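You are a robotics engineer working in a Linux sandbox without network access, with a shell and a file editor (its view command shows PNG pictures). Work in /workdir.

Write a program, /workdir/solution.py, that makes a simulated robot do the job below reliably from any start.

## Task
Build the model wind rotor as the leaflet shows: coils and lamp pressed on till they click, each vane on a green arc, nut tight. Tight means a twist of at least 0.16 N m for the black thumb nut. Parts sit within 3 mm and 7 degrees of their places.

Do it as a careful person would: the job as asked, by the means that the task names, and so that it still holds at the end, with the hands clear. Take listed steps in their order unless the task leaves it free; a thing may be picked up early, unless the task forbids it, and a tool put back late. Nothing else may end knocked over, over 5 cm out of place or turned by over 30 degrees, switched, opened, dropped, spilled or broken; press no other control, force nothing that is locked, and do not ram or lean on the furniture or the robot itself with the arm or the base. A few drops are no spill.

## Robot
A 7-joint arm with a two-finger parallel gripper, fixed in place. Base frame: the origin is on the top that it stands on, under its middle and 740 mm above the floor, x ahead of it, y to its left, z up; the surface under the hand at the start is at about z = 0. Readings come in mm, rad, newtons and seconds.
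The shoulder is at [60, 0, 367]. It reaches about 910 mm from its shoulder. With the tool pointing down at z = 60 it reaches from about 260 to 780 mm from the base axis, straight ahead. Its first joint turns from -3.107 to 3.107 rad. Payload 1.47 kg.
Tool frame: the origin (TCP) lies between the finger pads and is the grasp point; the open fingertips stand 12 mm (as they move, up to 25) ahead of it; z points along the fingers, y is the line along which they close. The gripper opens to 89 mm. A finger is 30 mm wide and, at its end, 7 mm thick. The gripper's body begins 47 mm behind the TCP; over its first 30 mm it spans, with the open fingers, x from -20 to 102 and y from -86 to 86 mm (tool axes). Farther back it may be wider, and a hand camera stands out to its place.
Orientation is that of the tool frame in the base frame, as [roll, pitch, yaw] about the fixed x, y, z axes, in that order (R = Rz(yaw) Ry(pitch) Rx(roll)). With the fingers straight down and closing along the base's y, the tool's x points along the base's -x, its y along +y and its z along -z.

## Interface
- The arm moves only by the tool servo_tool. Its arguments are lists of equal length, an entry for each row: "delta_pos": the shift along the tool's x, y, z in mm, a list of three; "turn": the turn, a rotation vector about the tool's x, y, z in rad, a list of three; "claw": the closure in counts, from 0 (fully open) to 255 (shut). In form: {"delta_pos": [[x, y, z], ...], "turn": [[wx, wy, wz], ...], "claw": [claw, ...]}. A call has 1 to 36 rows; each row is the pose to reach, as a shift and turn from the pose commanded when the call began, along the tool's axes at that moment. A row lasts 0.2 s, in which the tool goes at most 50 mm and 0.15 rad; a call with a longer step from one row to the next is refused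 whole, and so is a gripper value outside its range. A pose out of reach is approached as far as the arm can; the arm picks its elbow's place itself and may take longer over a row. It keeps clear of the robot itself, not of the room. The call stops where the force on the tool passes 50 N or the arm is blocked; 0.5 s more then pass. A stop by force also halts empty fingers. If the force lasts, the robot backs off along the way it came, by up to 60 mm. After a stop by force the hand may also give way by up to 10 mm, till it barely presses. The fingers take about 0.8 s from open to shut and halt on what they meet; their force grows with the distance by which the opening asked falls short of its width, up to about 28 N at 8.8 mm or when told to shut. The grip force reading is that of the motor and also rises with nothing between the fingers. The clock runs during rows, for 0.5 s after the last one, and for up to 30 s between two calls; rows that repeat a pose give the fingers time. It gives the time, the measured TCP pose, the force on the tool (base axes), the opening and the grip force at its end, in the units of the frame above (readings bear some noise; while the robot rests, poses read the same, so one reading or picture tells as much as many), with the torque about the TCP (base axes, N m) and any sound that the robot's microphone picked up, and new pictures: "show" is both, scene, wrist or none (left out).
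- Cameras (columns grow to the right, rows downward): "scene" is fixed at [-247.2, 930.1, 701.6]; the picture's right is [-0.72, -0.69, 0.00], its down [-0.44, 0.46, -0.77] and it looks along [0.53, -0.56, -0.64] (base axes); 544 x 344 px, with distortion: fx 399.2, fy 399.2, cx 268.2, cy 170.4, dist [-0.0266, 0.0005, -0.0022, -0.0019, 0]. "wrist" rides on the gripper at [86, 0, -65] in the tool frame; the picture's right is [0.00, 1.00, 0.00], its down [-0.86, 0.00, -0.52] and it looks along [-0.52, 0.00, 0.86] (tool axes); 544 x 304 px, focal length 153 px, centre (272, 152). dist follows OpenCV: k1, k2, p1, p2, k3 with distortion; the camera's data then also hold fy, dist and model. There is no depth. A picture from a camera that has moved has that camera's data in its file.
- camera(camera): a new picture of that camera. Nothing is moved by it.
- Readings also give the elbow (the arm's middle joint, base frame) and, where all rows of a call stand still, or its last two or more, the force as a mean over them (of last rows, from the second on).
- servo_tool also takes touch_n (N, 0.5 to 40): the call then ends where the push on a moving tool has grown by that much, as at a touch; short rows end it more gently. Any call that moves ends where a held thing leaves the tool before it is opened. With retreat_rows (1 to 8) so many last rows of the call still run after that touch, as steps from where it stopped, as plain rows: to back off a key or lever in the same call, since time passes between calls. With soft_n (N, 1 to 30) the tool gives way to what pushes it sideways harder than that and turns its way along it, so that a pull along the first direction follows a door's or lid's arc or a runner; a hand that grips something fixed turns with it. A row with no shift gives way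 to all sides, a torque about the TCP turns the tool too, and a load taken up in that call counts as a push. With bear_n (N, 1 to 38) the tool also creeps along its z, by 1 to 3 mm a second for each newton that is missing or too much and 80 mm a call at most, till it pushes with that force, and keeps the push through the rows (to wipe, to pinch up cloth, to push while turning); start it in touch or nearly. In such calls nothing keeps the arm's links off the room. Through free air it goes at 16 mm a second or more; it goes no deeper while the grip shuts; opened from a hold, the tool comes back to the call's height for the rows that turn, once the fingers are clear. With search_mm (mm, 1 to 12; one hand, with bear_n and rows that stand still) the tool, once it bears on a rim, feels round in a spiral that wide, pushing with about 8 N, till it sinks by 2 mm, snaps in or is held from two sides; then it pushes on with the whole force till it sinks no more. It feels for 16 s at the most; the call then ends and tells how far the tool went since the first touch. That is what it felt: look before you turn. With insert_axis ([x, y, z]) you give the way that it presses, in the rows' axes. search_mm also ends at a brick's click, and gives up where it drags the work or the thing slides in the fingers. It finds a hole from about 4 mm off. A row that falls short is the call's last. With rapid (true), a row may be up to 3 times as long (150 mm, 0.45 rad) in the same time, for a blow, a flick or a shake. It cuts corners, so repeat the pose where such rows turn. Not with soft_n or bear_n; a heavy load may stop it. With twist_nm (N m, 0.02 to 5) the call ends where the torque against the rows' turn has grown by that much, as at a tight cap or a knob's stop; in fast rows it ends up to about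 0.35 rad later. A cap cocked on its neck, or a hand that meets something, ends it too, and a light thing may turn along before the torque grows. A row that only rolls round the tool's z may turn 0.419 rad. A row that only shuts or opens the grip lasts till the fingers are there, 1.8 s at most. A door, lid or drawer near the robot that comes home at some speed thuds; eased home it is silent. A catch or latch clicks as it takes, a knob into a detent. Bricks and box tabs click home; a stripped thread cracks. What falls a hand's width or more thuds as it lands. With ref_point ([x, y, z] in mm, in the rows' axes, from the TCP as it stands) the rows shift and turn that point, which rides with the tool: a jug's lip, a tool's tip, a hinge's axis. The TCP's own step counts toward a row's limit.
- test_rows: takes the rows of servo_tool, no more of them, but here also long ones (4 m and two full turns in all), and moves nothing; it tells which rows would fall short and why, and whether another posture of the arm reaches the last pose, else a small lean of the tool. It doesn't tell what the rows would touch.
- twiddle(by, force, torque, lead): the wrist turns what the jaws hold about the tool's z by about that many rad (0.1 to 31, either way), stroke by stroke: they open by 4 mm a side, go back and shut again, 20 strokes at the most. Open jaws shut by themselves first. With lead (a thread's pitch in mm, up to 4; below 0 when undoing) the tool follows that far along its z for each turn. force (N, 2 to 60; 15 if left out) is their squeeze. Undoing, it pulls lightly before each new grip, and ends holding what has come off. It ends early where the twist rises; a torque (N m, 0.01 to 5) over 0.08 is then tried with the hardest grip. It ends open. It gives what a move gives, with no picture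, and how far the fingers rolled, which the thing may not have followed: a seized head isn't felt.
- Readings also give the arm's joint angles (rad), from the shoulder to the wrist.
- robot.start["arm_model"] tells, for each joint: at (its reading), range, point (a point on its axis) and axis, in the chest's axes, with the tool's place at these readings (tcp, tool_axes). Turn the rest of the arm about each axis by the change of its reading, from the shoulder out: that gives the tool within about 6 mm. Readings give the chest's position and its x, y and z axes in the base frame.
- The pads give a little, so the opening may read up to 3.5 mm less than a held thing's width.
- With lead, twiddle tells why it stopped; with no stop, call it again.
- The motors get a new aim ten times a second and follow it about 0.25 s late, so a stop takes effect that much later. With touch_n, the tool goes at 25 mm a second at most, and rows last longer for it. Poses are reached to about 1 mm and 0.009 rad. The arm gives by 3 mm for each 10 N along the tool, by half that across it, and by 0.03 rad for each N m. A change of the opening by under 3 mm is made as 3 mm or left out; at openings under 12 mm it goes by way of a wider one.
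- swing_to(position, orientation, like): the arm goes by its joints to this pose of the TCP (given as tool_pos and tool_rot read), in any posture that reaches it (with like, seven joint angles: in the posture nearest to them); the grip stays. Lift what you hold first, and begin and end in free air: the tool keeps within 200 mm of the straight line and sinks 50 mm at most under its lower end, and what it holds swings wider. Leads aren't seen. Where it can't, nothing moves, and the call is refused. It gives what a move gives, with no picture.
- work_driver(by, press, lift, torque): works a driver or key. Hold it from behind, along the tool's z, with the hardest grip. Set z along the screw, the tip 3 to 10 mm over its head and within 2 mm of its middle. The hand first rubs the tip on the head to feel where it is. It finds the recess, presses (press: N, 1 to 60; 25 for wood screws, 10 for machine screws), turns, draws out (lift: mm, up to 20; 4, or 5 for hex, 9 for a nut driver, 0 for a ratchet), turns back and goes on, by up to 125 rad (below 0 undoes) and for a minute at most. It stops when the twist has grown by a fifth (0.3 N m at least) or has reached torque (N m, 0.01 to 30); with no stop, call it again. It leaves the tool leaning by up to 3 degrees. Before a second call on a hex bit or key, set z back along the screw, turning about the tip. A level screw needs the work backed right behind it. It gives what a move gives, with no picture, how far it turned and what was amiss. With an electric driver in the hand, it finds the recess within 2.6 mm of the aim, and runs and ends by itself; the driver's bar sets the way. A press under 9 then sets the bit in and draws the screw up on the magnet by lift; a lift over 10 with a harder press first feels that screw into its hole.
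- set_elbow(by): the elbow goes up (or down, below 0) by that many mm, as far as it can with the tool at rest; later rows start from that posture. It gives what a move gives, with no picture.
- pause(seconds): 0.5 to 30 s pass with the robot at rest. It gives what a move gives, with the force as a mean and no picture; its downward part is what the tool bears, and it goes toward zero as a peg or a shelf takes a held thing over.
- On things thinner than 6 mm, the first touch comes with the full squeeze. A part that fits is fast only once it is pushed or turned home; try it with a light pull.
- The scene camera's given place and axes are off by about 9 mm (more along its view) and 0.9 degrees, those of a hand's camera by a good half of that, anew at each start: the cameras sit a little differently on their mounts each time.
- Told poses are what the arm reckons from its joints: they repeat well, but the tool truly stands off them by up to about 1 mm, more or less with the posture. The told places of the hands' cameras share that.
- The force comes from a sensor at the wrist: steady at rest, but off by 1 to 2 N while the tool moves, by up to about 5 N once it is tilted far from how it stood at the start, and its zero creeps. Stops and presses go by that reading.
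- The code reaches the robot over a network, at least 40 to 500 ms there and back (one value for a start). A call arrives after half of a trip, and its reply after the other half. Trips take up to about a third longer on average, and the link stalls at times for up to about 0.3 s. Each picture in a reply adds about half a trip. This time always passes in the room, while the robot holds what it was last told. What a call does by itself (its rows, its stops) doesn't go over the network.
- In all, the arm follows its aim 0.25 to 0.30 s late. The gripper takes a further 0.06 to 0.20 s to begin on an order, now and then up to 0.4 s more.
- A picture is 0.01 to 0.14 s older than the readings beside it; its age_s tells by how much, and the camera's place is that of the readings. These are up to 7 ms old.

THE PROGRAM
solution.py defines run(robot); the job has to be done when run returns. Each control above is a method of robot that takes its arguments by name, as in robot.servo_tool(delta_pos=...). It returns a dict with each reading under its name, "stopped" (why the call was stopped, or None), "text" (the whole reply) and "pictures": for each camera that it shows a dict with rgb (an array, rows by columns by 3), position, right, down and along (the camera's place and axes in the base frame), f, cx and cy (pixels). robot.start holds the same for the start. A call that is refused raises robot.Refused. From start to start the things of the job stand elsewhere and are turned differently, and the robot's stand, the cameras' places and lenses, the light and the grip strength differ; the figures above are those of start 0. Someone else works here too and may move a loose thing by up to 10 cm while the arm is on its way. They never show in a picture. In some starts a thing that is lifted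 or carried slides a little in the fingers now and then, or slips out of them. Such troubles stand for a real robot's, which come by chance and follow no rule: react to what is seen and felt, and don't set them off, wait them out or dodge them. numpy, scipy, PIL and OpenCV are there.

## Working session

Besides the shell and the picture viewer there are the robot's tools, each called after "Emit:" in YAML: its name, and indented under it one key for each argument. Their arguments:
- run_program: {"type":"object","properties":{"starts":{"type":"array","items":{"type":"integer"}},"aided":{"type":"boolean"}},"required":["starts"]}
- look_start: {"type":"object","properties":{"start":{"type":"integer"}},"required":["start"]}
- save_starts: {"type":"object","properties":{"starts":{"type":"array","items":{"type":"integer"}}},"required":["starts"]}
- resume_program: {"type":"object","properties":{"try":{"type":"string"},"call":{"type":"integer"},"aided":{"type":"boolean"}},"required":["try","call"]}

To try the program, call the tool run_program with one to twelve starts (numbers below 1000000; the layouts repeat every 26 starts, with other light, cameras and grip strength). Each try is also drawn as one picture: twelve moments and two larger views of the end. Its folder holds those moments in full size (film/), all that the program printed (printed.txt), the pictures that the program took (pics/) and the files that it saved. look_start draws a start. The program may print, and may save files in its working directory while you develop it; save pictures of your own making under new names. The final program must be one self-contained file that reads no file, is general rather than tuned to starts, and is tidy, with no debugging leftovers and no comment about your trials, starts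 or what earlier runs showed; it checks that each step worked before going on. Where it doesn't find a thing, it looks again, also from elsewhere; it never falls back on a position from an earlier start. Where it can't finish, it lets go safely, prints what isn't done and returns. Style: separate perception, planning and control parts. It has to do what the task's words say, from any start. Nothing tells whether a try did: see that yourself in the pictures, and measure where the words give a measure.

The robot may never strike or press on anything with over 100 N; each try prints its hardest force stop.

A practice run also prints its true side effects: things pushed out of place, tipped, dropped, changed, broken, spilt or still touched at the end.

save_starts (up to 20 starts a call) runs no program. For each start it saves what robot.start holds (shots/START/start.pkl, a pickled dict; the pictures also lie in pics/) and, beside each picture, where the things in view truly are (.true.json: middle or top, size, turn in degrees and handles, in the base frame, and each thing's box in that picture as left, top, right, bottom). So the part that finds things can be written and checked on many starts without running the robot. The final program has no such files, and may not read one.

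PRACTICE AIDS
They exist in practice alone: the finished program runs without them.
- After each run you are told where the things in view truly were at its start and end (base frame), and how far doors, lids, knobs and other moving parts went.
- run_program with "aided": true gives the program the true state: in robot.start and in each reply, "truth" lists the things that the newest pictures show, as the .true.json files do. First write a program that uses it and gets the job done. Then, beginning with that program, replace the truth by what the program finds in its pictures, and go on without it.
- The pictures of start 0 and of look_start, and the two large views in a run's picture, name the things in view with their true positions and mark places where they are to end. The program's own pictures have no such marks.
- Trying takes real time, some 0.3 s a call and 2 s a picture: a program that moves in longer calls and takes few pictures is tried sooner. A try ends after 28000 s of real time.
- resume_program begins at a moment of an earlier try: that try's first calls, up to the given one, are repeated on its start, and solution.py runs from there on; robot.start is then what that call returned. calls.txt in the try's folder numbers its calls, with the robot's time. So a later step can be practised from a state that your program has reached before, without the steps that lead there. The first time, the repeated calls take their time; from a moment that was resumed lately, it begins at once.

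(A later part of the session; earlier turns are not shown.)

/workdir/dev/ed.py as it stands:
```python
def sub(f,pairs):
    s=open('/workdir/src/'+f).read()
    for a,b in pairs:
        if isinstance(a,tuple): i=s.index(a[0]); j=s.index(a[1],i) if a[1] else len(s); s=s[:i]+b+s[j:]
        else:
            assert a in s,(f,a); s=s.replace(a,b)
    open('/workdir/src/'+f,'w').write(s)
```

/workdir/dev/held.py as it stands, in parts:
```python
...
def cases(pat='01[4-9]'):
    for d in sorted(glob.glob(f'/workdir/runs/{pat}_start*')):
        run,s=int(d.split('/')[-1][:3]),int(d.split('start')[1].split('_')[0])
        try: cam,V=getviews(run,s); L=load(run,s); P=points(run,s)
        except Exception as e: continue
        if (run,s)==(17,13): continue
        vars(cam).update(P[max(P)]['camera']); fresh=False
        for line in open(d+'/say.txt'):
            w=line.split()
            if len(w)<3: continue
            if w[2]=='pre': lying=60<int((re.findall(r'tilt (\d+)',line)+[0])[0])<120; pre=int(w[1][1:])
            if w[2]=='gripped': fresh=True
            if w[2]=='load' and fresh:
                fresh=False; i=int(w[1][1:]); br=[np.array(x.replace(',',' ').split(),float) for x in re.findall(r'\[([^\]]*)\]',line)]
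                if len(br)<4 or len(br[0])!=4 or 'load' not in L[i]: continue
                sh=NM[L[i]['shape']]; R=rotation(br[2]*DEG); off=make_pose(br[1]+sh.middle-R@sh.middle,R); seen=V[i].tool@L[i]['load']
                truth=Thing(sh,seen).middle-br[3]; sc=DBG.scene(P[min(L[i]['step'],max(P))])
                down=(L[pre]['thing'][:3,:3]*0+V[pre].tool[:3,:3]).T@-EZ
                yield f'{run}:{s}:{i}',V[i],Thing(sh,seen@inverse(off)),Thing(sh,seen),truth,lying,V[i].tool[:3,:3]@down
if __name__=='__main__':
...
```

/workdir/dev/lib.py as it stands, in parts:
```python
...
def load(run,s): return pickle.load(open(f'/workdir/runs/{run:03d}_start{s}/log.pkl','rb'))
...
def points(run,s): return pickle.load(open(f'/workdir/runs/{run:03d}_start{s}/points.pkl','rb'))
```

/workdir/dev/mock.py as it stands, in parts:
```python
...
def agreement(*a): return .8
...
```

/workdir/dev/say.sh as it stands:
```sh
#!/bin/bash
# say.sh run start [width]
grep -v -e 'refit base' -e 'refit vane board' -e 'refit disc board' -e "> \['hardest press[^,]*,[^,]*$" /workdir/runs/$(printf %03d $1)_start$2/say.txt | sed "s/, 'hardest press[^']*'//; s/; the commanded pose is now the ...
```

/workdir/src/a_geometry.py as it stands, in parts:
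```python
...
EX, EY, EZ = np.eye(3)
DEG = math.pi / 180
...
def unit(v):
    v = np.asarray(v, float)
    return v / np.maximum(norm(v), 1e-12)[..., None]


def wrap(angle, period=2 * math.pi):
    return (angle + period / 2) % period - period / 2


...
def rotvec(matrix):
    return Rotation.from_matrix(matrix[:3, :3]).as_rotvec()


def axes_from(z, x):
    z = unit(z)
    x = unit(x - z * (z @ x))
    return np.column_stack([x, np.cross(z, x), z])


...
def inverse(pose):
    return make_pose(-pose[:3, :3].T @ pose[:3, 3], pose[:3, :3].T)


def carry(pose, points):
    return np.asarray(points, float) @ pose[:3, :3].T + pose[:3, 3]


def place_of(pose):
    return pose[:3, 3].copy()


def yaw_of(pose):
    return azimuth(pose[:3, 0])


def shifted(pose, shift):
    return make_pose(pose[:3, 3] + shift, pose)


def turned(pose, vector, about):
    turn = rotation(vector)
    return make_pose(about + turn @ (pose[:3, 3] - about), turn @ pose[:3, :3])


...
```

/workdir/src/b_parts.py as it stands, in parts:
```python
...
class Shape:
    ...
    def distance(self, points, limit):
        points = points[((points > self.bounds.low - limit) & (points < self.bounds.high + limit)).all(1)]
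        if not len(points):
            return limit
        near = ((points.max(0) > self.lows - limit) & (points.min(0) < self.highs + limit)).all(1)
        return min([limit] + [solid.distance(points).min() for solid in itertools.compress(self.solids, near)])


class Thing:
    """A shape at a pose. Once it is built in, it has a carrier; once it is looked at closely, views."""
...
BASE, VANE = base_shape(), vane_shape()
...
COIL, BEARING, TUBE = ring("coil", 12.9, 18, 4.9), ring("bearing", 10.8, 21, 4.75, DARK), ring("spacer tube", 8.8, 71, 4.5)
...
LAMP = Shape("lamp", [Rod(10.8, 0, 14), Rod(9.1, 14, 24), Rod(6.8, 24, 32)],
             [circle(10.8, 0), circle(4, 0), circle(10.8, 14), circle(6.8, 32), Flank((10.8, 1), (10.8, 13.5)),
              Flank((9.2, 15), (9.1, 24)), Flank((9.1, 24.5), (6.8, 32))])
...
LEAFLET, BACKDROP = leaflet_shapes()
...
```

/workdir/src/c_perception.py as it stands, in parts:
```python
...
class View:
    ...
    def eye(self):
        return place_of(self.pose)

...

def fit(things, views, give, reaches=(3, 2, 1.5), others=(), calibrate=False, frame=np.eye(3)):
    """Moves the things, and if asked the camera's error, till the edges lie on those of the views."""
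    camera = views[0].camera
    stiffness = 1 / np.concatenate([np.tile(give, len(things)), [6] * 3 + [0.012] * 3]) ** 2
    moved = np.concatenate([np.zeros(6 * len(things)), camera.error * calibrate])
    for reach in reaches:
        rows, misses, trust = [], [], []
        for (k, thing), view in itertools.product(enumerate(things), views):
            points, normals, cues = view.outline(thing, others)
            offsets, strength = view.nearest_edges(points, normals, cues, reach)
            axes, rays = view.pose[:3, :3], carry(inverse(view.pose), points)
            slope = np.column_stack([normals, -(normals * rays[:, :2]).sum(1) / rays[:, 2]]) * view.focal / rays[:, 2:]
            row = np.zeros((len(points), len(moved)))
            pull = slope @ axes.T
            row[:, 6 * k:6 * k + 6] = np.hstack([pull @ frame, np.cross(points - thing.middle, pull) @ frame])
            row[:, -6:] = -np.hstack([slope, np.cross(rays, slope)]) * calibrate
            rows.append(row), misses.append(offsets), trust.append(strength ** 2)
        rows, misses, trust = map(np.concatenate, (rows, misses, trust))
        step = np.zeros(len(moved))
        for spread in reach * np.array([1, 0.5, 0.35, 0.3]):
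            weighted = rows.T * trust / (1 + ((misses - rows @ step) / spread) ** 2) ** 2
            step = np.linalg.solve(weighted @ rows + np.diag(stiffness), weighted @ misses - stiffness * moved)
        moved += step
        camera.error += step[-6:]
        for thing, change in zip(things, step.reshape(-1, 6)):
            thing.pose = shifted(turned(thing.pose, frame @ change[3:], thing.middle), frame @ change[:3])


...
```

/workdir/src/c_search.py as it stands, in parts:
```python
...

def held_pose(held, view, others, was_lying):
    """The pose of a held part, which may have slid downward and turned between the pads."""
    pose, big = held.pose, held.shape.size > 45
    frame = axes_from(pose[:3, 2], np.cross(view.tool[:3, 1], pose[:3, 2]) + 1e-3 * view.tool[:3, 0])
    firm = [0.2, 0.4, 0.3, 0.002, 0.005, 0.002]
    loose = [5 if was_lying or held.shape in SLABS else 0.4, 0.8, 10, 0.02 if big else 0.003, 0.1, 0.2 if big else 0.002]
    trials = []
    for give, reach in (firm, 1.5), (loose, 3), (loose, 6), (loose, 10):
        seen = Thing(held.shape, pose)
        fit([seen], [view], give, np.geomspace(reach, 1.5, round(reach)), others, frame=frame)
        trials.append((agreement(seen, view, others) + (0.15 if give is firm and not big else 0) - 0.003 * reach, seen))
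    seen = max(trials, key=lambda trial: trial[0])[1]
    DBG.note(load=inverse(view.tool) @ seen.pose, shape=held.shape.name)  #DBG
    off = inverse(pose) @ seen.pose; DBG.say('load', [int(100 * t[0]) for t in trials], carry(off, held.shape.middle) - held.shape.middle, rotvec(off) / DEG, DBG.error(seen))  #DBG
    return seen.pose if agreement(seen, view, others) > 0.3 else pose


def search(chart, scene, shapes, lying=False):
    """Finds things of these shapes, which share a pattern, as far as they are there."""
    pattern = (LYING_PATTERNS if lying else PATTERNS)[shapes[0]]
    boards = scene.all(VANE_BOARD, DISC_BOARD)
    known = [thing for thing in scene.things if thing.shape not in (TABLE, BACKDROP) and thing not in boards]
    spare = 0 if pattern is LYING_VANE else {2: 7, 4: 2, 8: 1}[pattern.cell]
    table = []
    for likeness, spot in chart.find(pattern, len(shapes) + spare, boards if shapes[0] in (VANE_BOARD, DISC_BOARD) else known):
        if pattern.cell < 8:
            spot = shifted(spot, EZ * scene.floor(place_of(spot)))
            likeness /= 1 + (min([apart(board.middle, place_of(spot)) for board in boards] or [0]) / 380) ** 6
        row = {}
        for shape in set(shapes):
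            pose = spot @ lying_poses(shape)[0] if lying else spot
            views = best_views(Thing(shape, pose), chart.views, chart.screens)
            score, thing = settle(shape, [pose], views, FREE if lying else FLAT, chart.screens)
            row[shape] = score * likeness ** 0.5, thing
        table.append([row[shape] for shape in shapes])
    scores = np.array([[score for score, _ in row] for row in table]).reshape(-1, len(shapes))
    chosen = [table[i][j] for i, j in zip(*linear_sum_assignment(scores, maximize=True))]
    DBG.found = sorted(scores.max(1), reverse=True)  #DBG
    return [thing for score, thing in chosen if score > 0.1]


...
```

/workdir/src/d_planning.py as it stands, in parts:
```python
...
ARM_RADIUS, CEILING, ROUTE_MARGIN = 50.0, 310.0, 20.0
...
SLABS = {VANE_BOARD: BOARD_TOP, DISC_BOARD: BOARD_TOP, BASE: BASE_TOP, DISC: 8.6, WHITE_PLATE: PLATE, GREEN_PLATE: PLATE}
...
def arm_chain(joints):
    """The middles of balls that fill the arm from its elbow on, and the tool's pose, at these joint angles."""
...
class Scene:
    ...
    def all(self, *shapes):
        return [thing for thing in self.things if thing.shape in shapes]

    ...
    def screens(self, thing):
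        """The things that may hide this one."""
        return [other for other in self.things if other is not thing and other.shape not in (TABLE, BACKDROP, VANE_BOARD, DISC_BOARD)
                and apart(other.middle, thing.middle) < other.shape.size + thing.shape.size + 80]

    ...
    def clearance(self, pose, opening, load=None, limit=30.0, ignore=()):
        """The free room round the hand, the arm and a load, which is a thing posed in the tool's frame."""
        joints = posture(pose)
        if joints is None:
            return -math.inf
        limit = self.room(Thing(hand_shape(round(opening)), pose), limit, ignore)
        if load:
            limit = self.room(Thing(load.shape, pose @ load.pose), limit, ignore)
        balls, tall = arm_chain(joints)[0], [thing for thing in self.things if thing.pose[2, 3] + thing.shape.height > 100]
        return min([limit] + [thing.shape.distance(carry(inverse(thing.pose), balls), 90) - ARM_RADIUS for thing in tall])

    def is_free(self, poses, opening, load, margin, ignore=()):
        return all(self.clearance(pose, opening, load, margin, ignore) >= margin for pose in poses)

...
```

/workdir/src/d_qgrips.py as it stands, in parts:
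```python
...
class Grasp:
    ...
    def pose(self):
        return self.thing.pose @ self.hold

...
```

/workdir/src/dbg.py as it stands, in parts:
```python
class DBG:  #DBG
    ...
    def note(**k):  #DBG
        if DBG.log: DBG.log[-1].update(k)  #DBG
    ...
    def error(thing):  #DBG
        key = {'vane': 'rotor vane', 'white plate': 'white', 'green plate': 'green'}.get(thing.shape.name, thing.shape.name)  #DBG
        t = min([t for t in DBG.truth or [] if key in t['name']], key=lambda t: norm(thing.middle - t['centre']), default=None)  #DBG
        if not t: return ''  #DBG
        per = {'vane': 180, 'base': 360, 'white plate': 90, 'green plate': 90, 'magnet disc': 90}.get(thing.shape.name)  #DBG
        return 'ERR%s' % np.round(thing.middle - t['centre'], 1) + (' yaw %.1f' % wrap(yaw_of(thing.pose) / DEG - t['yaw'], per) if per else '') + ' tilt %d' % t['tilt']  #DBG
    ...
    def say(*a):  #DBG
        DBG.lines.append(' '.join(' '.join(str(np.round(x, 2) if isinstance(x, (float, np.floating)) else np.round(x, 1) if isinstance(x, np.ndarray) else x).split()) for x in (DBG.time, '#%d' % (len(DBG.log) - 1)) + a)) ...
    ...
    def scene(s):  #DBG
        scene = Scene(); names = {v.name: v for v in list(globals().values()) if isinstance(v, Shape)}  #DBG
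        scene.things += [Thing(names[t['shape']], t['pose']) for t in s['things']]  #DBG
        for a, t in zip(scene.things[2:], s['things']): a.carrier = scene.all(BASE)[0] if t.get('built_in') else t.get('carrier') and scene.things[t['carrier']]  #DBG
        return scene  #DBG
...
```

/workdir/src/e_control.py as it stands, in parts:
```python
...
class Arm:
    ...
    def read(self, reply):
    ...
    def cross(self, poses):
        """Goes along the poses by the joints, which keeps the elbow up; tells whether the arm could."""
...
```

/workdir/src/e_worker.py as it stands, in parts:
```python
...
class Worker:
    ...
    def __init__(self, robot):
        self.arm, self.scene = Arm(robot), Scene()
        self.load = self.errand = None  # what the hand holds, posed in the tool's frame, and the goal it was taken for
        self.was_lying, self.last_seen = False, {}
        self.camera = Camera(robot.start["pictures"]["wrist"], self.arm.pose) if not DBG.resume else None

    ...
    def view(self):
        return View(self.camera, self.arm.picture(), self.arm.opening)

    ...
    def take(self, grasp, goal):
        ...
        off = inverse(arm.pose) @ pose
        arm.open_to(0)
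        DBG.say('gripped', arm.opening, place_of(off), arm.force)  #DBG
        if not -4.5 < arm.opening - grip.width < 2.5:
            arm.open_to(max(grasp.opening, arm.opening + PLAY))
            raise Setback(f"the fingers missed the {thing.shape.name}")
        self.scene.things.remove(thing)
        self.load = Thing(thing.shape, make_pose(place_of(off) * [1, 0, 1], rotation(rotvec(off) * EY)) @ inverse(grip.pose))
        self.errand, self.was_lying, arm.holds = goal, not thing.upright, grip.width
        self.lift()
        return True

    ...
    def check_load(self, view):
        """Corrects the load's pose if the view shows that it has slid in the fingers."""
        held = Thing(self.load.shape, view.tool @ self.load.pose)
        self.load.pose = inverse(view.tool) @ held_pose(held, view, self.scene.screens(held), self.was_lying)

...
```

View /workdir/start0/pics/000_scene.png

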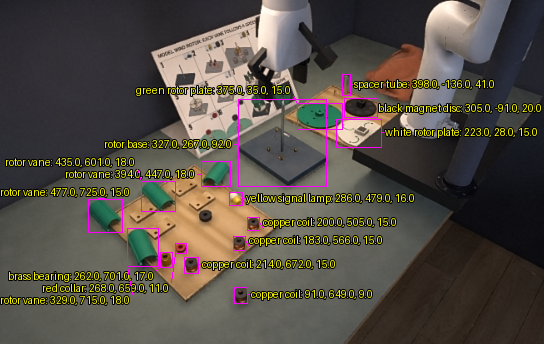

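```bash
cd /workdir && export OMP_NUM_THREADS=1 && cat > /tmp/shelf.py <<'E'
exec(open('/workdir/dev/lib.py').read())
import re
for d in sorted(glob.glob('/workdir/runs/01[3-7]_start*')):
    run,s=int(d.split('/')[-1][:3]),int(d.split('start')[1].split('_')[0])
    try: L=load(run,s); P=points(run,s)
    except Exception as e: continue
    sc=DBG.scene(P[max(P)]); b=sc.all(BACKDROP)
    if not b: continue
    b=b[0]; out=[]
    for i,l in enumerate(L):
        balls=carry(inverse(b.pose),arm_chain(l['q'])[0]); dd=BACKDROP.solids[2].distance(balls); out.append((round(dd.min()),i,l['tag'],int(dd.argmin()),np.round(balls[dd.argmin()][1:]).tolist()))
    print(run,s,np.round(place_of(b.pose)[:2]),round(yaw_of(b.pose)/DEG),sorted(out)[:2])
E
timeout 300 python3 /tmp/shelf.py; ls runs/017_start9; grep -h -i -o "lean[^.]*\." runs/01[3-7]*/*.txt | head
```

```text
13 2 [487. -10.] -90 [(56, 65, 'over', 4, [-200.0, 628.0]), (61, 53, 'over', 3, [-215.0, 637.0])]
13 27 [494.  75.] -89 [(44, 0, 'sweep', 13, [-90.0, 628.0]), (95, 5, 'sweep', 12, [-208.0, 587.0])]
13 29 [488.  41.] -90 [(55, 0, 'sweep', 4, [-196.0, 627.0]), (89, 6, 'sweep', 6, [-220.0, 602.0])]
13 34 [ 291. -490.] 180 [(109, 9, 'sweep', 13, [-115.0, 563.0]), (110, 8, 'sweep', 13, [-125.0, 562.0])]
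14 16 [440.  38.] -90 [(63, 5, 'sweep', 5, [-206.0, 624.0]), (74, 4, 'sweep', 5, [-221.0, 624.0])]
14 2 [487. -10.] -90 [(68, 0, 'sweep', 13, [-43.0, 604.0]), (88, 27, 'over', 2, [-196.0, 590.0])]
14 29 [488.  41.] -90 [(55, 0, 'sweep', 4, [-196.0, 627.0]), (87, 27, 'over', 2, [-196.0, 591.0])]
14 34 [ 291. -490.] 180 [(84, 66, 'over', 5, [-201.0, 596.0]), (90, 47, 'over', 4, [-215.0, 597.0])]
14 43 [489.  89.] -90 [(62, 0, 'sweep', 4, [-208.0, 628.0]), (90, 5, 'sweep', 6, [-223.0, 602.0])]
14 6 [ 551. -141.] -135 [(101, 7, 'sweep', 12, [-220.0, 587.0]), (102, 6, 'sweep', 12, [-222.0, 587.0])]
15 34 [ 291. -490.] 180 [(119, 38, 'refresh', 2, [-251.0, 590.0]), (122, 48, 'refresh', 2, [-261.0, 597.0])]
16 34 [ 291. -490.] 180 [(110, 28, 'over', 3, [-241.0, 592.0]), (178, 30, 'review', 12, [-275.0, 533.0])]
17 1 [495.  74.] -89 [(39, 65, 'pre', 2, [-194.0, 647.0]), (43, 76, 'pre', 3, [-189.0, 636.0])]
17 11 [ 409. -283.] -135 [(55, 0, 'sweep', 13, [-65.0, 617.0]), (86, 62, 'pre', 2, [-205.0, 596.0])]
17 12 [492. 122.] -90 [(69, 0, 'sweep', 6, [-201.0, 613.0]), (94, 5, 'sweep', 6, [-227.0, 602.0])]
17 13 [487. 150.] -89 [(43, 0, 'sweep', 12, [-171.0, 630.0]), (69, 106, 'refresh', 2, [-220.0, 630.0])]
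17 3 [488.  40.] -90 [(41, 107, 'refresh', 2, [-172.0, 632.0]), (45, 0, 'sweep', 6, [-179.0, 629.0])]
17 5 [426. -37.] -89 [(54, 71, 'again', 5, [-189.0, 624.0]), (54, 87, 'again', 5, [-191.0, 624.0])]
17 7 [488.  90.] -90 [(31, 59, 'pre', 2, [-177.0, 643.0]), (37, 0, 'sweep', 6, [-188.0, 643.0])]
17 9 [495.  86.] -90 [(34, 69, 'pre', 2, [-183.0, 643.0]), (44, 177, 'refresh', 2, [-175.0, 629.0])]
calls.txt
film
film.png
log.pkl
pics
points.pkl
printed.txt
say.txt
solution.py
```

```bash
cd /workdir && export OMP_NUM_THREADS=1 && python3 - <<'E'
exec(open('dev/ed.py').read())
sub('d_planning.py',[(("        balls, tall = arm_chain","    def is_free"),'''        balls = arm_chain(joints)[0]
        for thing in self.things:
            if thing.pose[2, 3] + thing.shape.height > 100:
                room = thing.shape.distance(carry(inverse(thing.pose), balls), 90) - ARM_RADIUS
                limit = min(limit, 4 * room + 10 if thing.shape is BACKDROP else room)  # the backdrop has its own margin
        return limit

''')])
E
cat > /tmp/h2.py <<'E'
import sys; sys.argv=['x']; __name__='x'
exec(open('/workdir/dev/held.py').read())
for name,v,prior,old,truth,lying,down in cases('01[3-9]'):
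    if prior.shape not in (VANE,LAMP,TUBE): continue
    ray=unit(prior.middle-v.eye); F=axes_from(ray,v.tool[:3,1])
    out=[]
    for give,reach in ([.4,.4,.02,.002,.002,.002],1.5),([.8,5,.02,.002,.002,.002],3),([.8,10,.02,.1,.002,.002],6),([.8,10,5,.1,.002,.002],6):
        s=Thing(prior.shape,prior.pose); fit([s],[v],give,np.geomspace(reach,1.5,round(reach)),frame=F)
        out.append('%2d %s %4.1f'%(100*agreement(s,v),str(np.round((s.middle-truth)@F,1)).ljust(17),rotvec(s.pose@inverse(prior.pose))@F[:,0]/DEG))
    print(name.ljust(10),prior.shape.name[:4],int(lying),'%4.1f'%ray[2],'|'.join(out))
E
timeout 300 python3 /tmp/h2.py; grep -n "load" runs/013_start2/say.txt | cut -c1-200 | head -20
```

```text
16:34:24   vane 1 -0.2 38 [ 0.7  1.8 -2.2]  -0.0|59 [ 0.5 -0.  -2.2]   0.0|54 [ 0.3 -0.7 -2.2]  -6.5|76 [0.4 0.7 1.3]     -2.2
16:34:28   vane 0 -0.6 61 [-0.4  1.1 -1.5]   0.0|62 [-0.3  0.8 -1.5]   0.0|63 [-0.3 -0.1 -1.5]  -1.6|69 [-0.2  1.4  0.7]   2.5
17:1:23    lamp 1 -0.7 48 [-0.  -1.1  0.7]   0.0|54 [0.9 0.  0.7]     -0.0|54 [0.9 0.  0.7]     -0.2|57 [ 0.7 -0.1 -3.1]  -0.3
17:1:27    lamp 1  0.1 47 [-0.3  0.  -0.6]   0.0|47 [-0.3  0.1 -0.6]   0.0|42 [-0.3 -1.5 -0.6]   8.6|74 [-0.5 -1.   2.2]   4.2
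17:1:65    spac 0 -0.3 57 [-0.6 -0.7 -0.2]  -0.0|56 [-0.6 -2.1 -0.2]   0.0|65 [-0.5 -2.1 -0.2]   2.8|64 [-0.8 -1.2  2.9]   2.0
17:1:76    vane 1 -0.2 70 [ 0.3 -0.1  1. ]   0.0|71 [ 0.2 -0.3  1. ]  -0.0|75 [ 0.3 -0.5  1. ]  -1.7|71 [ 0.2 -0.2  1.5]   0.4
17:1:83    vane 0 -0.7 58 [-0.2  0.9 -0.5]  -0.0|64 [-0.1  1.8 -0.5]   0.0|69 [ 0.1 -0.8 -0.5]  -3.4|69 [ 0.1 -0.7  0.4]  -2.8
17:1:92    vane 1 -1.0 69 [ 0.6 -0.1 -0.2]  -0.0|68 [ 0.6 -0.1 -0.2]  -0.0|71 [ 0.6 -0.2 -0.2]  -0.7|72 [ 0.6 -0.2 -0.4]  -0.7
17:1:96    vane 0 -0.9 56 [ 1.   0.2 -0.5]  -0.0|62 [ 0.7  1.6 -0.5]  -0.0|62 [ 0.7  1.6 -0.5]  -0.2|68 [ 0.8 -0.7  3.7]  -1.6
17:1:102   vane 1  0.1 58 [-0.   0.4  0.7]   0.0|60 [0.1 0.5 0.7]      0.0|61 [0.1 0.6 0.7]      1.5|61 [0.1 0.4 1.2]      2.2
17:1:106   vane 0 -0.9 33 [-0.4  1.2 -0.6]   0.0|34 [-0.6  1.6 -0.6]   0.0|39 [-0.6 -0.9 -0.6]   4.2|39 [-0.5 -0.7  0.8]   4.6
17:11:23   lamp 1 -0.5 50 [0.  0.2 0.1]      0.0|54 [0.2 0.6 0.1]      0.0|66 [0.2 0.5 0.1]      2.0|70 [0.2 0.6 1.7]      1.0
17:11:27   lamp 1 -1.0 46 [-0.4  0.2  0.7]  -0.0|44 [-0.2 -0.   0.7]   0.0|52 [-0.6 -0.4  0.7]   3.6|74 [-0.3 -0.5 -3.2]   4.0
17:11:43   lamp 0 -0.4 38 [-0.2 -0.5  0.4]  -0.0|42 [-0.  -0.1  0.4]  -0.0|55 [ 0.  -0.7  0.4]  -8.6|53 [ 0.  -0.7  1.8]  -7.7
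17:11:53   lamp 0 -0.7 48 [-0.4 -0.8 -0.1]  -0.0|49 [-0.5 -0.7 -0.1]  -0.0|54 [-0.4 -1.  -0.1]  -3.8|57 [-0.3 -1.6  4.8]  -1.3
17:11:63   lamp 0 -0.4 46 [-0.2 -0.5 -1.2]  -0.0|49 [ 0.2 -0.  -1.2]  -0.0|56 [-0.1 -0.4 -1.2]  -8.2|60 [-0.1 -1.2  4.8]  -3.8
17:12:23   lamp 1  0.2 21 [ 0.1  2.1 -1.5]  -0.0|47 [ 0.1 -0.3 -1.5]   0.0|46 [ 0.1 -0.4 -1.5]  -0.3|55 [ 0.1 -0.7  0.8]  -0.5
17:12:38   vane 1 -0.9 55 [ 0.5  0.5 -0.8]   0.0|60 [ 0.3  0.4 -0.8]   0.0|61 [ 0.4  0.4 -0.8]   0.8|63 [ 0.4  0.6 -1.2]   1.2
17:3:23    lamp 1  0.0 37 [-1.1  2.3 -1.1]  -0.0|60 [-1.2  0.8 -1.1]  -0.0|47 [-1.2 -0.5 -1.1]   6.2|50 [-1.3 -0.6 -0.2]   6.5
17:3:59    spac 0 -0.3 50 [-0.1 -0.9  0.9]  -0.0|59 [ 0.1 -1.3  0.9]   0.0|73 [ 0.1 -1.4  0.9]   2.6|71 [-0.  -0.6  3.8]   2.4
17:3:65    vane 1 -0.1 54 [-0.3  1.8  1.4]  -0.0|57 [-0.3  0.8  1.4]  -0.0|60 [-0.3  0.3  1.4]  -3.8|65 [-0.3  0.7  2.9]  -2.1
17:3:69    vane 0 -0.7 51 [-0.5 -1.  -1. ]  -0.0|70 [-0.4  0.8 -1. ]  -0.0|70 [-0.3  0.8 -1. ]  -0.1|72 [-0.3  1.   0.1]   0.9
17:3:75    vane 1 -1.0 46 [ 0.4  0.  -1.4]  -0.0|46 [ 0.4  0.2 -1.4]  -0.0|62 [ 0.2  0.3 -1.4]  -1.8|57 [ 0.3  0.4 -1.8]  -1.4
17:3:79    vane 0 -0.9 42 [-0.   0.4 -1.1]  -0.0|57 [ 0.   2.  -1.1]   0.0|58 [ 0.   2.1 -1.1]   0.3|65 [0.1 0.4 3.8]     -0.8
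17:3:85    vane 1 -0.1 55 [-0.3  0.6  0. ]  -0.0|58 [-0.2  0.3  0. ]  -0.0|73 [-0.3  0.3  0. ]  -4.6|79 [-0.3  1.   1.9]  -0.7
17:3:89    vane 0 -0.7 25 [-0.8 -0.5 -0.3]  -0.0|36 [-1.   1.  -0.3]  -0.0|38 [-0.9  1.2 -0.3]  -1.7|38 [-1.1  0.8 -1.4]  -1.9
17:3:95    vane 1  0.1 47 [-0.1  1.1 -0.2]   0.0|58 [ 0.   2.6 -0.2]  -0.0|64 [ 0.1  2.3 -0.2]  -2.7|69 [0.  1.7 1.8]     -1.4
17:3:99    vane 0 -0.7 28 [ 0.2 -0.  -0.3]  -0.0|32 [-0.   0.4 -0.3]  -0.0|32 [-0.   0.4 -0.3]  -0.1|33 [0.1 0.7 1.2]      0.7
17:5:48    lamp 1 -1.0 36 [0.4 0.3 0.4]      0.0|43 [-0.3  0.4  0.4]   0.0|43 [-0.2  0.4  0.4]   0.3|49 [ 0.3  0.2 -5. ]   0.4
17:5:62    lamp 0 -0.4 28 [-0.3 -1.2 -0. ]   0.0|32 [-0.6 -0.3 -0. ]  -0.0|39 [-0.5 -0.7 -0. ]  -6.9|51 [-0.3 -0.4  3.9]  -6.1
17:7:23    lamp 1  0.0 55 [0.6 0.1 1. ]     -0.0|59 [ 0.5 -0.1  1. ]  -0.0|56 [0.7 0.5 1. ]      3.3|57 [0.7 0.6 2.2]      3.3
17:7:59    spac 0 -0.3 54 [-0.5  0.3  0.2]   0.0|49 [-0.5 -1.7  0.2]   0.0|59 [-0.5 -1.8  0.2]   3.7|61 [-0.8 -0.5  4.5]   2.6
17:7:68    vane 1 -0.1 48 [ 0.3 -0.3 -0.6]   0.0|49 [ 0.3 -0.4 -0.6]  -0.0|71 [-0.1 -0.2 -0.6]  -6.8|79 [-0.1  0.6  2.3]  -0.7
17:7:72    vane 0 -0.7 14 [-0.1  1.8 -2.9]  -0.0|34 [-0.9  0.5 -2.9]  -0.0|36 [-0.8  0.9 -2.9]  -3.2|37 [-0.7  1.4 -0.9]  -2.6
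17:7:125   vane 1 -0.1 29 [-0.4  0.4 -1.9]  -0.0|42 [-0.3 -0.8 -1.9]  -0.0|66 [-0.9 -0.5 -1.9]  -8.7|78 [-1.   0.5  1.9]  -1.5
17:7:129   vane 0 -0.7 33 [-0.5  0.7 -0.1]  -0.0|35 [-0.6  0.2 -0.1]  -0.0|36 [-0.6  0.2 -0.1]   0.1|37 [-0.5  0.6  1.4]   0.8
17:7:137   vane 1  0.2 27 [ 0.3 -0.  -0.4]  -0.0|43 [ 0.7  1.2 -0.4]   0.0|44 [ 0.7  1.2 -0.4]   0.3|51 [0.2 0.3 2. ]     -0.0
17:7:141   vane 0 -0.7 55 [-0.6  0.6 -0.2]  -0.0|65 [-0.5  1.5 -0.2]   0.0|62 [-0.4 -0.1 -0.2]  -2.7|72 [-0.4  0.4  2.5]  -0.2
17:7:145   vane 1 -1.0 53 [ 0.1 -0.2 -0.3]   0.0|54 [ 0.1  0.  -0.3]   0.0|50 [ 0.4 -0.7 -0.3]   1.8|48 [ 0.7 -1.4 -1.7]   2.7
17:7:149   vane 0 -0.7 60 [-0.2  0.5 -0.8]  -0.0|66 [-0.2  1.4 -0.8]   0.0|66 [-0.1  4.3 -0.8]   3.9|66 [-0.1  4.3 -0.7]   3.9
17:9:23    lamp 1  0.1 23 [-0.1  0.1  0.4]  -0.0|51 [-0.1 -1.1  0.4]   0.0|48 [-0.2 -1.8  0.4]  -1.2|54 [-0.  -2.4  5.9]  -0.7
17:9:69    spac 0 -0.3 53 [0.4 1.2 0.4]     -0.0|52 [ 0.3 -0.8  0.4]   0.0|58 [ 0.3 -0.9  0.4]   2.0|59 [ 0.3 -0.   3.6]   1.6
17:9:78    vane 1 -0.1 43 [0.4 1.1 0.9]      0.0|46 [0.1 1.  0.9]     -0.0|61 [ 0.1 -0.5  0.9]  -6.2|62 [ 0.1 -0.1  2.8]  -1.8
17:9:82    vane 0 -0.7 11 [ 0.6  0.1 -0.9]  -0.0|25 [ 0.   1.8 -0.9]  -0.0|28 [-0.1  2.1 -0.9]  -1.5|27 [0.1 2.6 0.8]     -1.2
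17:9:88    vane 1 -0.1 46 [-0.2  1.6  1. ]  -0.0|54 [-0.6  0.5  1. ]  -0.0|69 [-0.7  0.5  1. ]  -5.7|74 [-0.7  1.2  3.1]   0.1
17:9:92    vane 0 -0.7 27 [ 0.5  1.5 -0. ]  -0.0|39 [ 0.2  0.3 -0. ]  -0.0|38 [ 0.2  0.3 -0. ]  -1.5|39 [0.3 0.7 1.4]     -0.3
17:9:100   vane 1 -0.1 58 [0.  1.  1.1]      0.0|62 [-0.1  0.6  1.1]  -0.0|70 [-0.2  0.   1.1]  -3.3|72 [-0.2  0.4  2.2]  -0.6
17:9:156   vane 1  0.1 31 [ 0.6  1.4 -1.2]  -0.0|50 [ 0.5  2.6 -1.2]  -0.0|53 [ 0.4  2.5 -1.2]  -3.6|63 [0.4 1.3 2.1]     -0.2
17:9:160   vane 0 -0.9 37 [ 0.2  0.3 -1.5]  -0.0|38 [ 0.   0.2 -1.5]  -0.0|44 [ 0.  -1.7 -1.5]   5.4|43 [ 0.1 -1.5 -0.3]   5.9
17:9:164   vane 1  0.1 37 [ 0.2  1.6 -0.4]  -0.0|47 [ 0.1  2.8 -0.4]  -0.0|47 [ 0.   2.3 -0.4]  -2.2|53 [-0.1  1.7  2.5]  -0.7
17:9:168   vane 0 -0.7 51 [ 0.3  2.4 -1.2]  -0.0|52 [ 0.2  2.4 -1.2]  -0.0|56 [-0.  -0.3 -1.2]  -4.5|69 [0.1 0.8 3.5]     -2.0
9:110.7 #21 load 0.72 [-3.3 -0. 2.5] [ 0. -1.7 -0. ] model ERR[-0.5 -1.3 0.7] tilt 94
10:122.5 #22 load 0.59 [ 0.2 -0. -1.1] [-0. -2.5 0. ] model ERR[-0.8 -0.8 -1.1] tilt 4
23:174.0 #26 load 0.59 [-3.2 -0.1 3.1] [-0. -1.2 0. ] model ERR[ 0.1 -1.6 0.2] tilt 0
24:185.7 #27 load 0.73 [-4.5 -0.1 4.1] [-0. -2.6 0. ] model ERR[-1.6 -0.1 -0.1] tilt 0
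35:243.3 #31 load 0.74 [-3.3 -0.1 3.4] [-0. -1.3 0. ] model ERR[ 0.4 -1.3 0.3] tilt 0
36:259.8 #32 load 0.72 [-5.6 -0. 6. ] [-0. -2.1 0. ] model ERR[-1.5 0.5 0.5] tilt 0
48:311.4 #36 load 0.57 [-1.6 0.1 1.2] [ 0. 0.3 -0. ] model ERR[-0.9 -1.6 0.1] tilt 0
49:321.9 #37 load 0.63 [-4.4 0. 4.3] [ 0. -2.6 -0. ] model ERR[-0.7 -0.7 -0. ] tilt 0
61:378.6 #41 load 0.81 [-2.6 -0. 2.6] [ 0. -0.5 -0. ] model ERR[-1.1 -1.6 -0.1] tilt 0
62:394.9 #42 load 0.59 [-2.9 -0.2 3.2] [-0. -1.2 0. ] model ERR[-1.3 -0.9 0.2] tilt 0
74:441.9 #46 load 0.64 [-0.7 -0.1 0.9] [-0. -1.2 0. ] model ERR[-0.3 -1.5 0. ] tilt 0
75:450.8 #47 load 0.61 [-1.1 -0. 1.5] [0. 3.1 0. ] model ERR[-0.3 -1.2 0.8] tilt 1
83:495.8 #52 load 0.76 [ 0.1 -0.2 0.1] [-0.1 -0.4 0.1] model ERR[-1.2 0.4 -0.1] yaw 0.3 tilt 0
84:506.0 #53 load 0.6 [ 2.7 -0.3 2.3] [0.1 4. 0. ] model ERR[-0.5 -0.5 3.4] yaw -0.0 tilt 5
99:578.2 #58 load 0.66 [-0.5 -0.2 -0.9] [-0.1 -0.6 0. ] model ERR[-1.2 0.1 -0.3] yaw 0.3 tilt 0
100:587.0 #59 load 0.59 [-0.5 -0.3 -1.2] [-0. -0.5 -0. ] model ERR[-0.1 0.1 -0.2] yaw 0.0 tilt 0
113:640.9 #64 load 0.72 [-1.5 0. 0.5] [-0. 5.5 0. ] model ERR[-0.6 0.4 0.6] tilt 0
115:651.4 #65 load 0.6 [-0. -0. -0.8] [-0. 5.2 0. ] model ERR[0.3 0.2 1. ] tilt 1
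128:699.3 #70 load 0.8 [-1.5 -0.2 1.5] [-0. -0.4 0. ] model ERR[-1.2 -1.1 1.2] yaw 0.0 tilt 90
129:711.2 #71 load 0.59 [-3.2 0.1 5.1] [-0. -6.2 0. ] model ERR[ 5.4 -4.2 0.8] yaw -13.0 tilt 178
```

```bash
cd /workdir && export OMP_NUM_THREADS=1 && python3 - <<'E'
exec(open('dev/ed.py').read())
sub('c_perception.py',[("calibrate=False, frame=np.eye(3)):","calibrate=False, frames=(np.eye(3),) * 2):"),
("np.hstack([pull @ frame, np.cross(points - thing.middle, pull) @ frame])","np.hstack([pull @ frames[0], np.cross(points - thing.middle, pull) @ frames[1]])"),
("turned(thing.pose, frame @ change[3:], thing.middle), frame @ change[:3])","turned(thing.pose, frames[1] @ change[3:], thing.middle), frames[0] @ change[:3])"),
('lie on those of the views."""','lie on those of the views.\n\n    The give counts along the axes of the first frame and about those of the second.\n    """')])
sub('c_search.py',[(("def held_pose","def search("),'''def held_pose(held, view, others):
    """The pose of a held part, which may have slid downward and turned between the pads."""
    shape, ray, closing = held.shape, unit(held.middle - view.eye), view.tool[:3, 1]
    frames = axes_from(ray, closing), axes_from(held.pose[:3, 2], closing + 1e-3 * ray)
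    about_axis = 0.2 if shape.size > 45 else 0.002
    firm, loose = [0.5, 0.5, 5, 0.002, 0.002, about_axis], [0.8, 10, 5, 0.1, 0.003, about_axis]
    trials = []
    for give, reach in (firm, 3), (loose, 3), (loose, 6), (loose, 11):
        seen = Thing(shape, held.pose)
        fit([seen], [view], give, np.geomspace(reach, 1.5, 2 + reach), others, frames=frames)
        trials.append((agreement(seen, view, others) + 0.13 * (give is firm and shape not in SLABS) - 0.003 * reach, seen))
    seen = max(trials, key=lambda trial: trial[0])[1]
    score, shift = agreement(seen, view, others), seen.middle - held.middle
    if shape not in SLABS:  # one view tells little of a small part's distance, so the likeliest slide settles it
        across, down = shift @ frames[0][:, 1], -frames[0][2, 1]
        slide = -EZ * across / down if 2 < across / down < 15 and abs(across) > 1.5 else 0.5 * across * frames[0][:, 1]
        seen.pose = shifted(seen.pose, slide + 0.5 * closing * (shift @ closing) - shift)
    DBG.note(load=inverse(view.tool) @ seen.pose, shape=held.shape.name)  #DBG
    off = inverse(held.pose) @ seen.pose; DBG.say('load', [int(100 * t[0]) for t in trials], carry(off, held.shape.middle) - held.shape.middle, rotvec(off) / DEG, DBG.error(seen), shift @ frames[0])  #DBG
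    return seen.pose if score > 0.3 else held.pose


''')])
sub('e_worker.py',[("self.scene.screens(held), self.was_lying)","self.scene.screens(held))"),("self.was_lying, self.last_seen = False, {}","self.last_seen = {}"),
("self.errand, self.was_lying, arm.holds = goal, not thing.upright, grip.width","self.errand, arm.holds = goal, grip.width")])
E
sed -i "s/yield f'{run}:{s}:{i}',V\[i\],Thing(sh,seen@inverse(off)),Thing(sh,seen),truth,lying,V\[i\].tool\[:3,:3\]@down/yield f'{run}:{s}:{i}',V[i],Thing(sh,seen@inverse(off)),Thing(sh,seen),truth,lying,(sc,yaw_of(seen)\/DEG-float((re.findall(r'yaw (\\\\S+)',line)+[0])[0]),re.findall(r'tilt (\\\\d+)',line))/" dev/held.py
cat > /tmp/h3.py <<'E'
import sys; sys.argv=['x']; __name__='x'
exec(open('/workdir/dev/held.py').read())
G=collections.defaultdict(list)
for name,v,prior,old,truth,lying,(sc,yaw,tilt) in cases('01[3-9]'):
    F=axes_from(EZ,v.tool[:3,1]); per=180 if prior.shape is VANE else 90
    row=[]
    for slide,pitch in (0,0),(5,0),(4,5):
        p=Thing(prior.shape,turned(shifted(prior.pose,EZ*slide),v.tool[:3,1]*pitch*DEG,carry(v.tool,EZ*18)))
        s=Thing(p.shape,held_pose(p,v,[])); 
        row+=list((s.middle-truth)@F)+[wrap(yaw_of(s.pose)/DEG-yaw,per)*(prior.shape.size>45),rotvec(s.pose@inverse(prior.pose))@F[:,0]/DEG]
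    row=list((prior.middle-truth)@F)+[wrap(yaw_of(prior.pose)/DEG-yaw,per)*(prior.shape.size>45),0]+row
    G[prior.shape.name,lying].append(row)
    if abs(np.array(row[5:8])).max()>2 or abs(np.array(row[8:10])).max()>3: print('  ',name,prior.shape.name,lying,np.round(row[:10],1),tilt)
for k,g in G.items(): print(k,len(g),*np.round(np.sqrt((np.array(g)**2).mean(0)),1).reshape(4,5))
E
timeout 500 python3 /tmp/h3.py
```

```text
   16:34:24 vane True [0.8 1.9 2.1 6.2 0.  0.6 1.9 2.  5.7 0. ] ['1']
   17:1:27 lamp True [-0.3  0.6 -0.1 -0.   0.  -0.4  0.5 -0.5 -0.   4.2] ['0']
   17:1:55 magnet disc False [-0.5 -0.4  3.1 -0.1  0.  -0.7 -0.6 -0.6 -0.2  4. ] ['4']
   17:1:76 vane True [ 0.6 -1.  -0.1 -4.4  0.   0.5 -1.  -0.2 -6.   0. ] ['176']
   17:11:27 lamp True [-0.4 -0.1 -0.7  0.   0.  -0.4  0.3 -0.6  0.   4. ] ['0']
   17:12:23 lamp True [ 0.2  1.8  1.9  0.   0.   0.4  1.8 -3.7 -0.   1.3] ['2']
   17:3:89 vane False [-0.7  0.6 -0.1 -0.4  0.  -0.7  0.6 -0.1  3.4  0. ] ['1']
   17:3:99 vane False [0.3 0.3 0.1 0.  0.  0.2 0.3 0.1 3.5 0. ] ['179']
   17:3:116 green plate False [-0.8  0.7  1.2 30.3  0.  -0.4 -0.3  0.6 30.9 -0.1] ['0']
   17:3:123 green plate False [ 0.3  0.5 -0.1 15.5  0.   0.4  0.4  0.1 11.7 -0.3] ['0']
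   17:3:130 green plate False [ -0.9  -0.2  -0.7  44.8   0.   -0.9   0.3  -0.1 -41.   -0.8] ['0']
   17:5:98 coil False [ 0.   0.4 -0.1  0.   0.   0.   0.5 -0.4 -0.   7.9] ['0']
   17:5:106 coil False [-0.7 -0.2 -0.9  0.   0.  -0.7 -0.1 -1.3 -0.   7.3] ['0']
   17:7:49 magnet disc False [-0.5 -0.1  3.1  0.3  0.  -0.6  0.2  0.2 -0.   4. ] ['4']
   17:7:72 vane False [ 0.1  0.9  3.3 -0.3  0.  -0.1  0.9  3.3  4.5 -0. ] ['2']
   17:7:155 green plate False [  0.1  -0.1   0.  -30.8   0.    0.3  -0.1   0.3 -30.6  -0. ] ['0']
   17:9:164 vane True [ 0.3  0.5  1.5  0.6  0.   0.2  0.5  1.5  4.5 -0. ] ['179']
   17:9:168 vane False [ 0.4 -0.7  2.6  0.2  0.   0.5 -0.7  2.6  3.2 -0. ] ['180']
   17:9:174 green plate False [  0.4  -1.1   0.  -30.1   0.    0.   -0.6   0.3 -30.   -0.2] ['0']
('vane', True) 18 [0.5 1.  1.1 3.  0. ] [0.5 1.  1.  2.7 0. ] [0.4 1.  2.4 2.3 1. ] [0.5 1.4 2.9 2.8 2. ]
('vane', False) 16 [0.6 0.6 1.4 0.6 0. ] [0.5 0.6 1.4 2.1 0. ] [0.5 0.6 5.8 2.1 0.4] [0.5 2.7 5.1 2.3 4.7]
('lamp', True) 9 [0.5 0.8 1.2 0.  0. ] [0.5 0.8 1.4 0.  2. ] [0.5 1.1 5.9 0.  7.1] [0.5 0.9 4.4 0.  7.8]
('coil', False) 19 [0.5 0.7 0.6 0.  0. ] [0.4 0.7 0.6 0.  2.5] [0.4 0.7 3.5 0.  3.7] [0.4 0.8 3.1 0.  5.1]
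('bearing', False) 4 [0.4 0.8 0.3 0.  0. ] [0.4 0.8 0.4 0.  0.7] [0.4 0.8 0.8 0.  3.6] [0.4 0.8 1.6 0.  7.3]
('magnet disc', False) 4 [0.6 0.3 2.2 0.2 0. ] [0.6 0.4 0.8 0.3 2.8] [0.6 6.5 2.7 4.7 6.7] [0.5 4.7 2.8 8.4 9. ]
('white plate', False) 4 [0.4 0.4 0.8 0.3 0. ] [0.3 0.4 0.5 0.4 0.3] [0.3 0.4 0.5 0.4 0.3] [0.5 3.3 1.4 3.3 6.2]
('spacer tube', False) 4 [0.5 0.5 0.6 0.  0. ] [0.5 0.5 0.7 0.  1.3] [0.5 0.5 0.8 0.  1.9] [0.4 1.2 3.1 0.  5. ]
('lamp', False) 4 [0.3 0.8 0.7 0.  0. ] [0.3 0.8 0.7 0.  0. ] [0.2 0.8 3.3 0.  3.4] [0.2 0.5 3.  0.  4.4]
('green plate', False) 8 [ 0.5  0.5  0.5 26.2  0. ] [ 0.4  0.4  0.4 24.   0.3] [ 0.4  0.4  0.5 24.8  0.4] [ 0.4  0.4  0.5 24.8  0.3]
('collar', False) 1 [0.8 0.3 0.2 0.  0. ] [0.8 0.4 0.1 0.  0. ] [0.6 0.3 0.6 0.  0.5] [0.9 0.2 1.2 0.  6.2]
```

```bash
cd /workdir && dev/say.sh 16 34 200 | grep -A7 '#24 load'; dev/say.sh 17 1 230 | grep -B4 -A22 '#76 load'; echo; cat runs/01[5-7]_start*/say.txt | grep -o "stopped in row [0-9]*: [^;']*" | sed 's/[0-9.]\+/N/g' | sort | uniq -c
```

```text
926 #24 load [38, 77, 76, 75] [0.5 3.6 -1.8] [1.8 -0.3 -1.7] ERR[0.3 -1.7 0.3] yaw 4.5 tilt 1
926 #24 refit holes 0.83 0.85 [0.2 -0 0 ] 0.01 
929 #24 sink -1.5 False [0.4 0.3 4.3] [0.1 -0.6 1.3]
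941 #24 > ['went: [4.9, 5.2, -6.0]' SANK]
941 #24 search [5.3 4.5 -1.6] [0.1 -0.5 2.1]
951 #26 inspect vane -> vane 0.75 [663.7 -410.4 57.3] [5.4 5.2 -0 ] level ERR[-0.3 -0.4 0.3] yaw 0.5 tilt 0
957 #27 pre 0.84 ERR[-0.3 -0.3 0.3] yaw 0.4 tilt 0 [-0.6 0.9 -0 1.3 0.3 0.7 2.3] cost 0.13 0.13
964 #27 gripped 19.6 [0.5 -0.3 0.1] [0.1 -1.1 0.9]
680 #75 gripped 43.7 [-0.2 0.2 -0.1] [0 -0.3 -0.8]
687 #75 > ['the forearm leant on something, up to 57 N', 'stopped: the arm was blocked (forearm on something outside)']
687 #75 SETBACK the arm was stopped on its way
688 #75 > ['the forearm leant on something, up to 55 N', 'stopped in row 3: the arm was blocked (forearm on something outside)']
688 #76 load [67, 80, 80, 79] [-0.1 -0.1 -0.5] [-0.4 0.7 -0.5] ERR[-1.1 -0.5 -0.6] yaw -4.9 tilt 176
690 #76 > ['the forearm leant on something, up to 8 N']
700 #79 load [68, 82, 82, 80] [-0 -1.2 0.2] [0.3 -0.1 2.5] ERR[-2 -0.1 -0.3] yaw -4.4 tilt 179
700 #79 refit holes 0.76 0.79 [0.2 0.2 -0 ] 0.0 
704 #79 sink -1.5 False [-1.8 0.8 3 ] [-0.7 -0.7 0.5]
721 #79 > ['went: [-11.0, 3.1, -3.5]']
721 #79 search [-12.2 4.2 -0.6] [-0.8 -3.5 6.3]
733 #81 inspect vane -> vane 0.77 [337.8 289.7 57.3] [-7.7 3.9 -0 ] level ERR[0.8 0.7 0.3] yaw 0.2 tilt 180
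742 #82 pre 0.8 ERR[0.7 0.6 0.3] yaw 0.0 tilt 180 [0.6 0.1 0.2 2.6 0.4 0.4 2 ] cost 0.0 0.0
747 #82 gripped 19.5 [-0.3 0.6 0.2] [0.4 0 -0.7]
757 #83 load [57, 73, 76, 74] [-0 -0.5 -2.2] [-0.8 2 0.1] ERR[-0.2 0.1 -1.2] yaw 0.8 tilt 179
757 #83 refit white plate 0.6 0.77 [-0.1 -0.8 0 ] 1.29 ERR[0.5 -0.2 -0 ] yaw 0.1 tilt 0
761 #83 sink -1.5 True [-0.5 -0.6 -1.3] [-0.4 -0.5 -0.7]
773 #85 refit white plate 0.64 0.8 [0.7 -0.5 0 ] -0.12 ERR[0.4 -0.7 -0 ] yaw 0.0 tilt 0
773 #85 review 0.67 [0 -0.2 -2 ] -0.17 ERR[0.3 0.4 -0 ] yaw 1.0 tilt 180
773 #85 ===== 11 vane
780 #86 pre 0.05 ERR[7.6 -3.7 0.1] yaw -1.1 tilt 90 [1 0.7 0 2.6 0.4 -0.9 0.1] cost 0.52 0.5
780 #86 SETBACK the vane is no longer where it was
788 #88 round vane 2 0.52 [-0.2 -7.2 -14.2] ERR[7.4 -11 -14.1] yaw 12.7 tilt 90
788 #88 round thumb nut 2 0.65 [-5.5 5.4 -0 ] 
788 #88 round collar 1 0.37 [-2.7 1.7 -0 ] ERR[5 0.2 -0.5] tilt 0
795 #90 inspect vane -> vane 0.84 [270.3 220.2 12.3] [-2.1 -1.1 -0.5]  ERR[0.3 0.2 -0.7] yaw 0.3 tilt 90
800 #91 pre 0.7 ERR[0.3 0.2 0.2] yaw 0.2 tilt 90 [0.5 0.4 0 2.4 0.5 0.9 0 ] cost 0.87 0.72

     47 stopped in row N: it sank and bears again, or is held from two sides
      1 stopped in row N: the arm was blocked
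      8 stopped in row N: the arm was blocked (forearm on something outside)
      1 stopped in row N: the force on the tool passed its limit at N N (the readings are from after the stop)
      3 stopped in row N: the held thing left the tool
```

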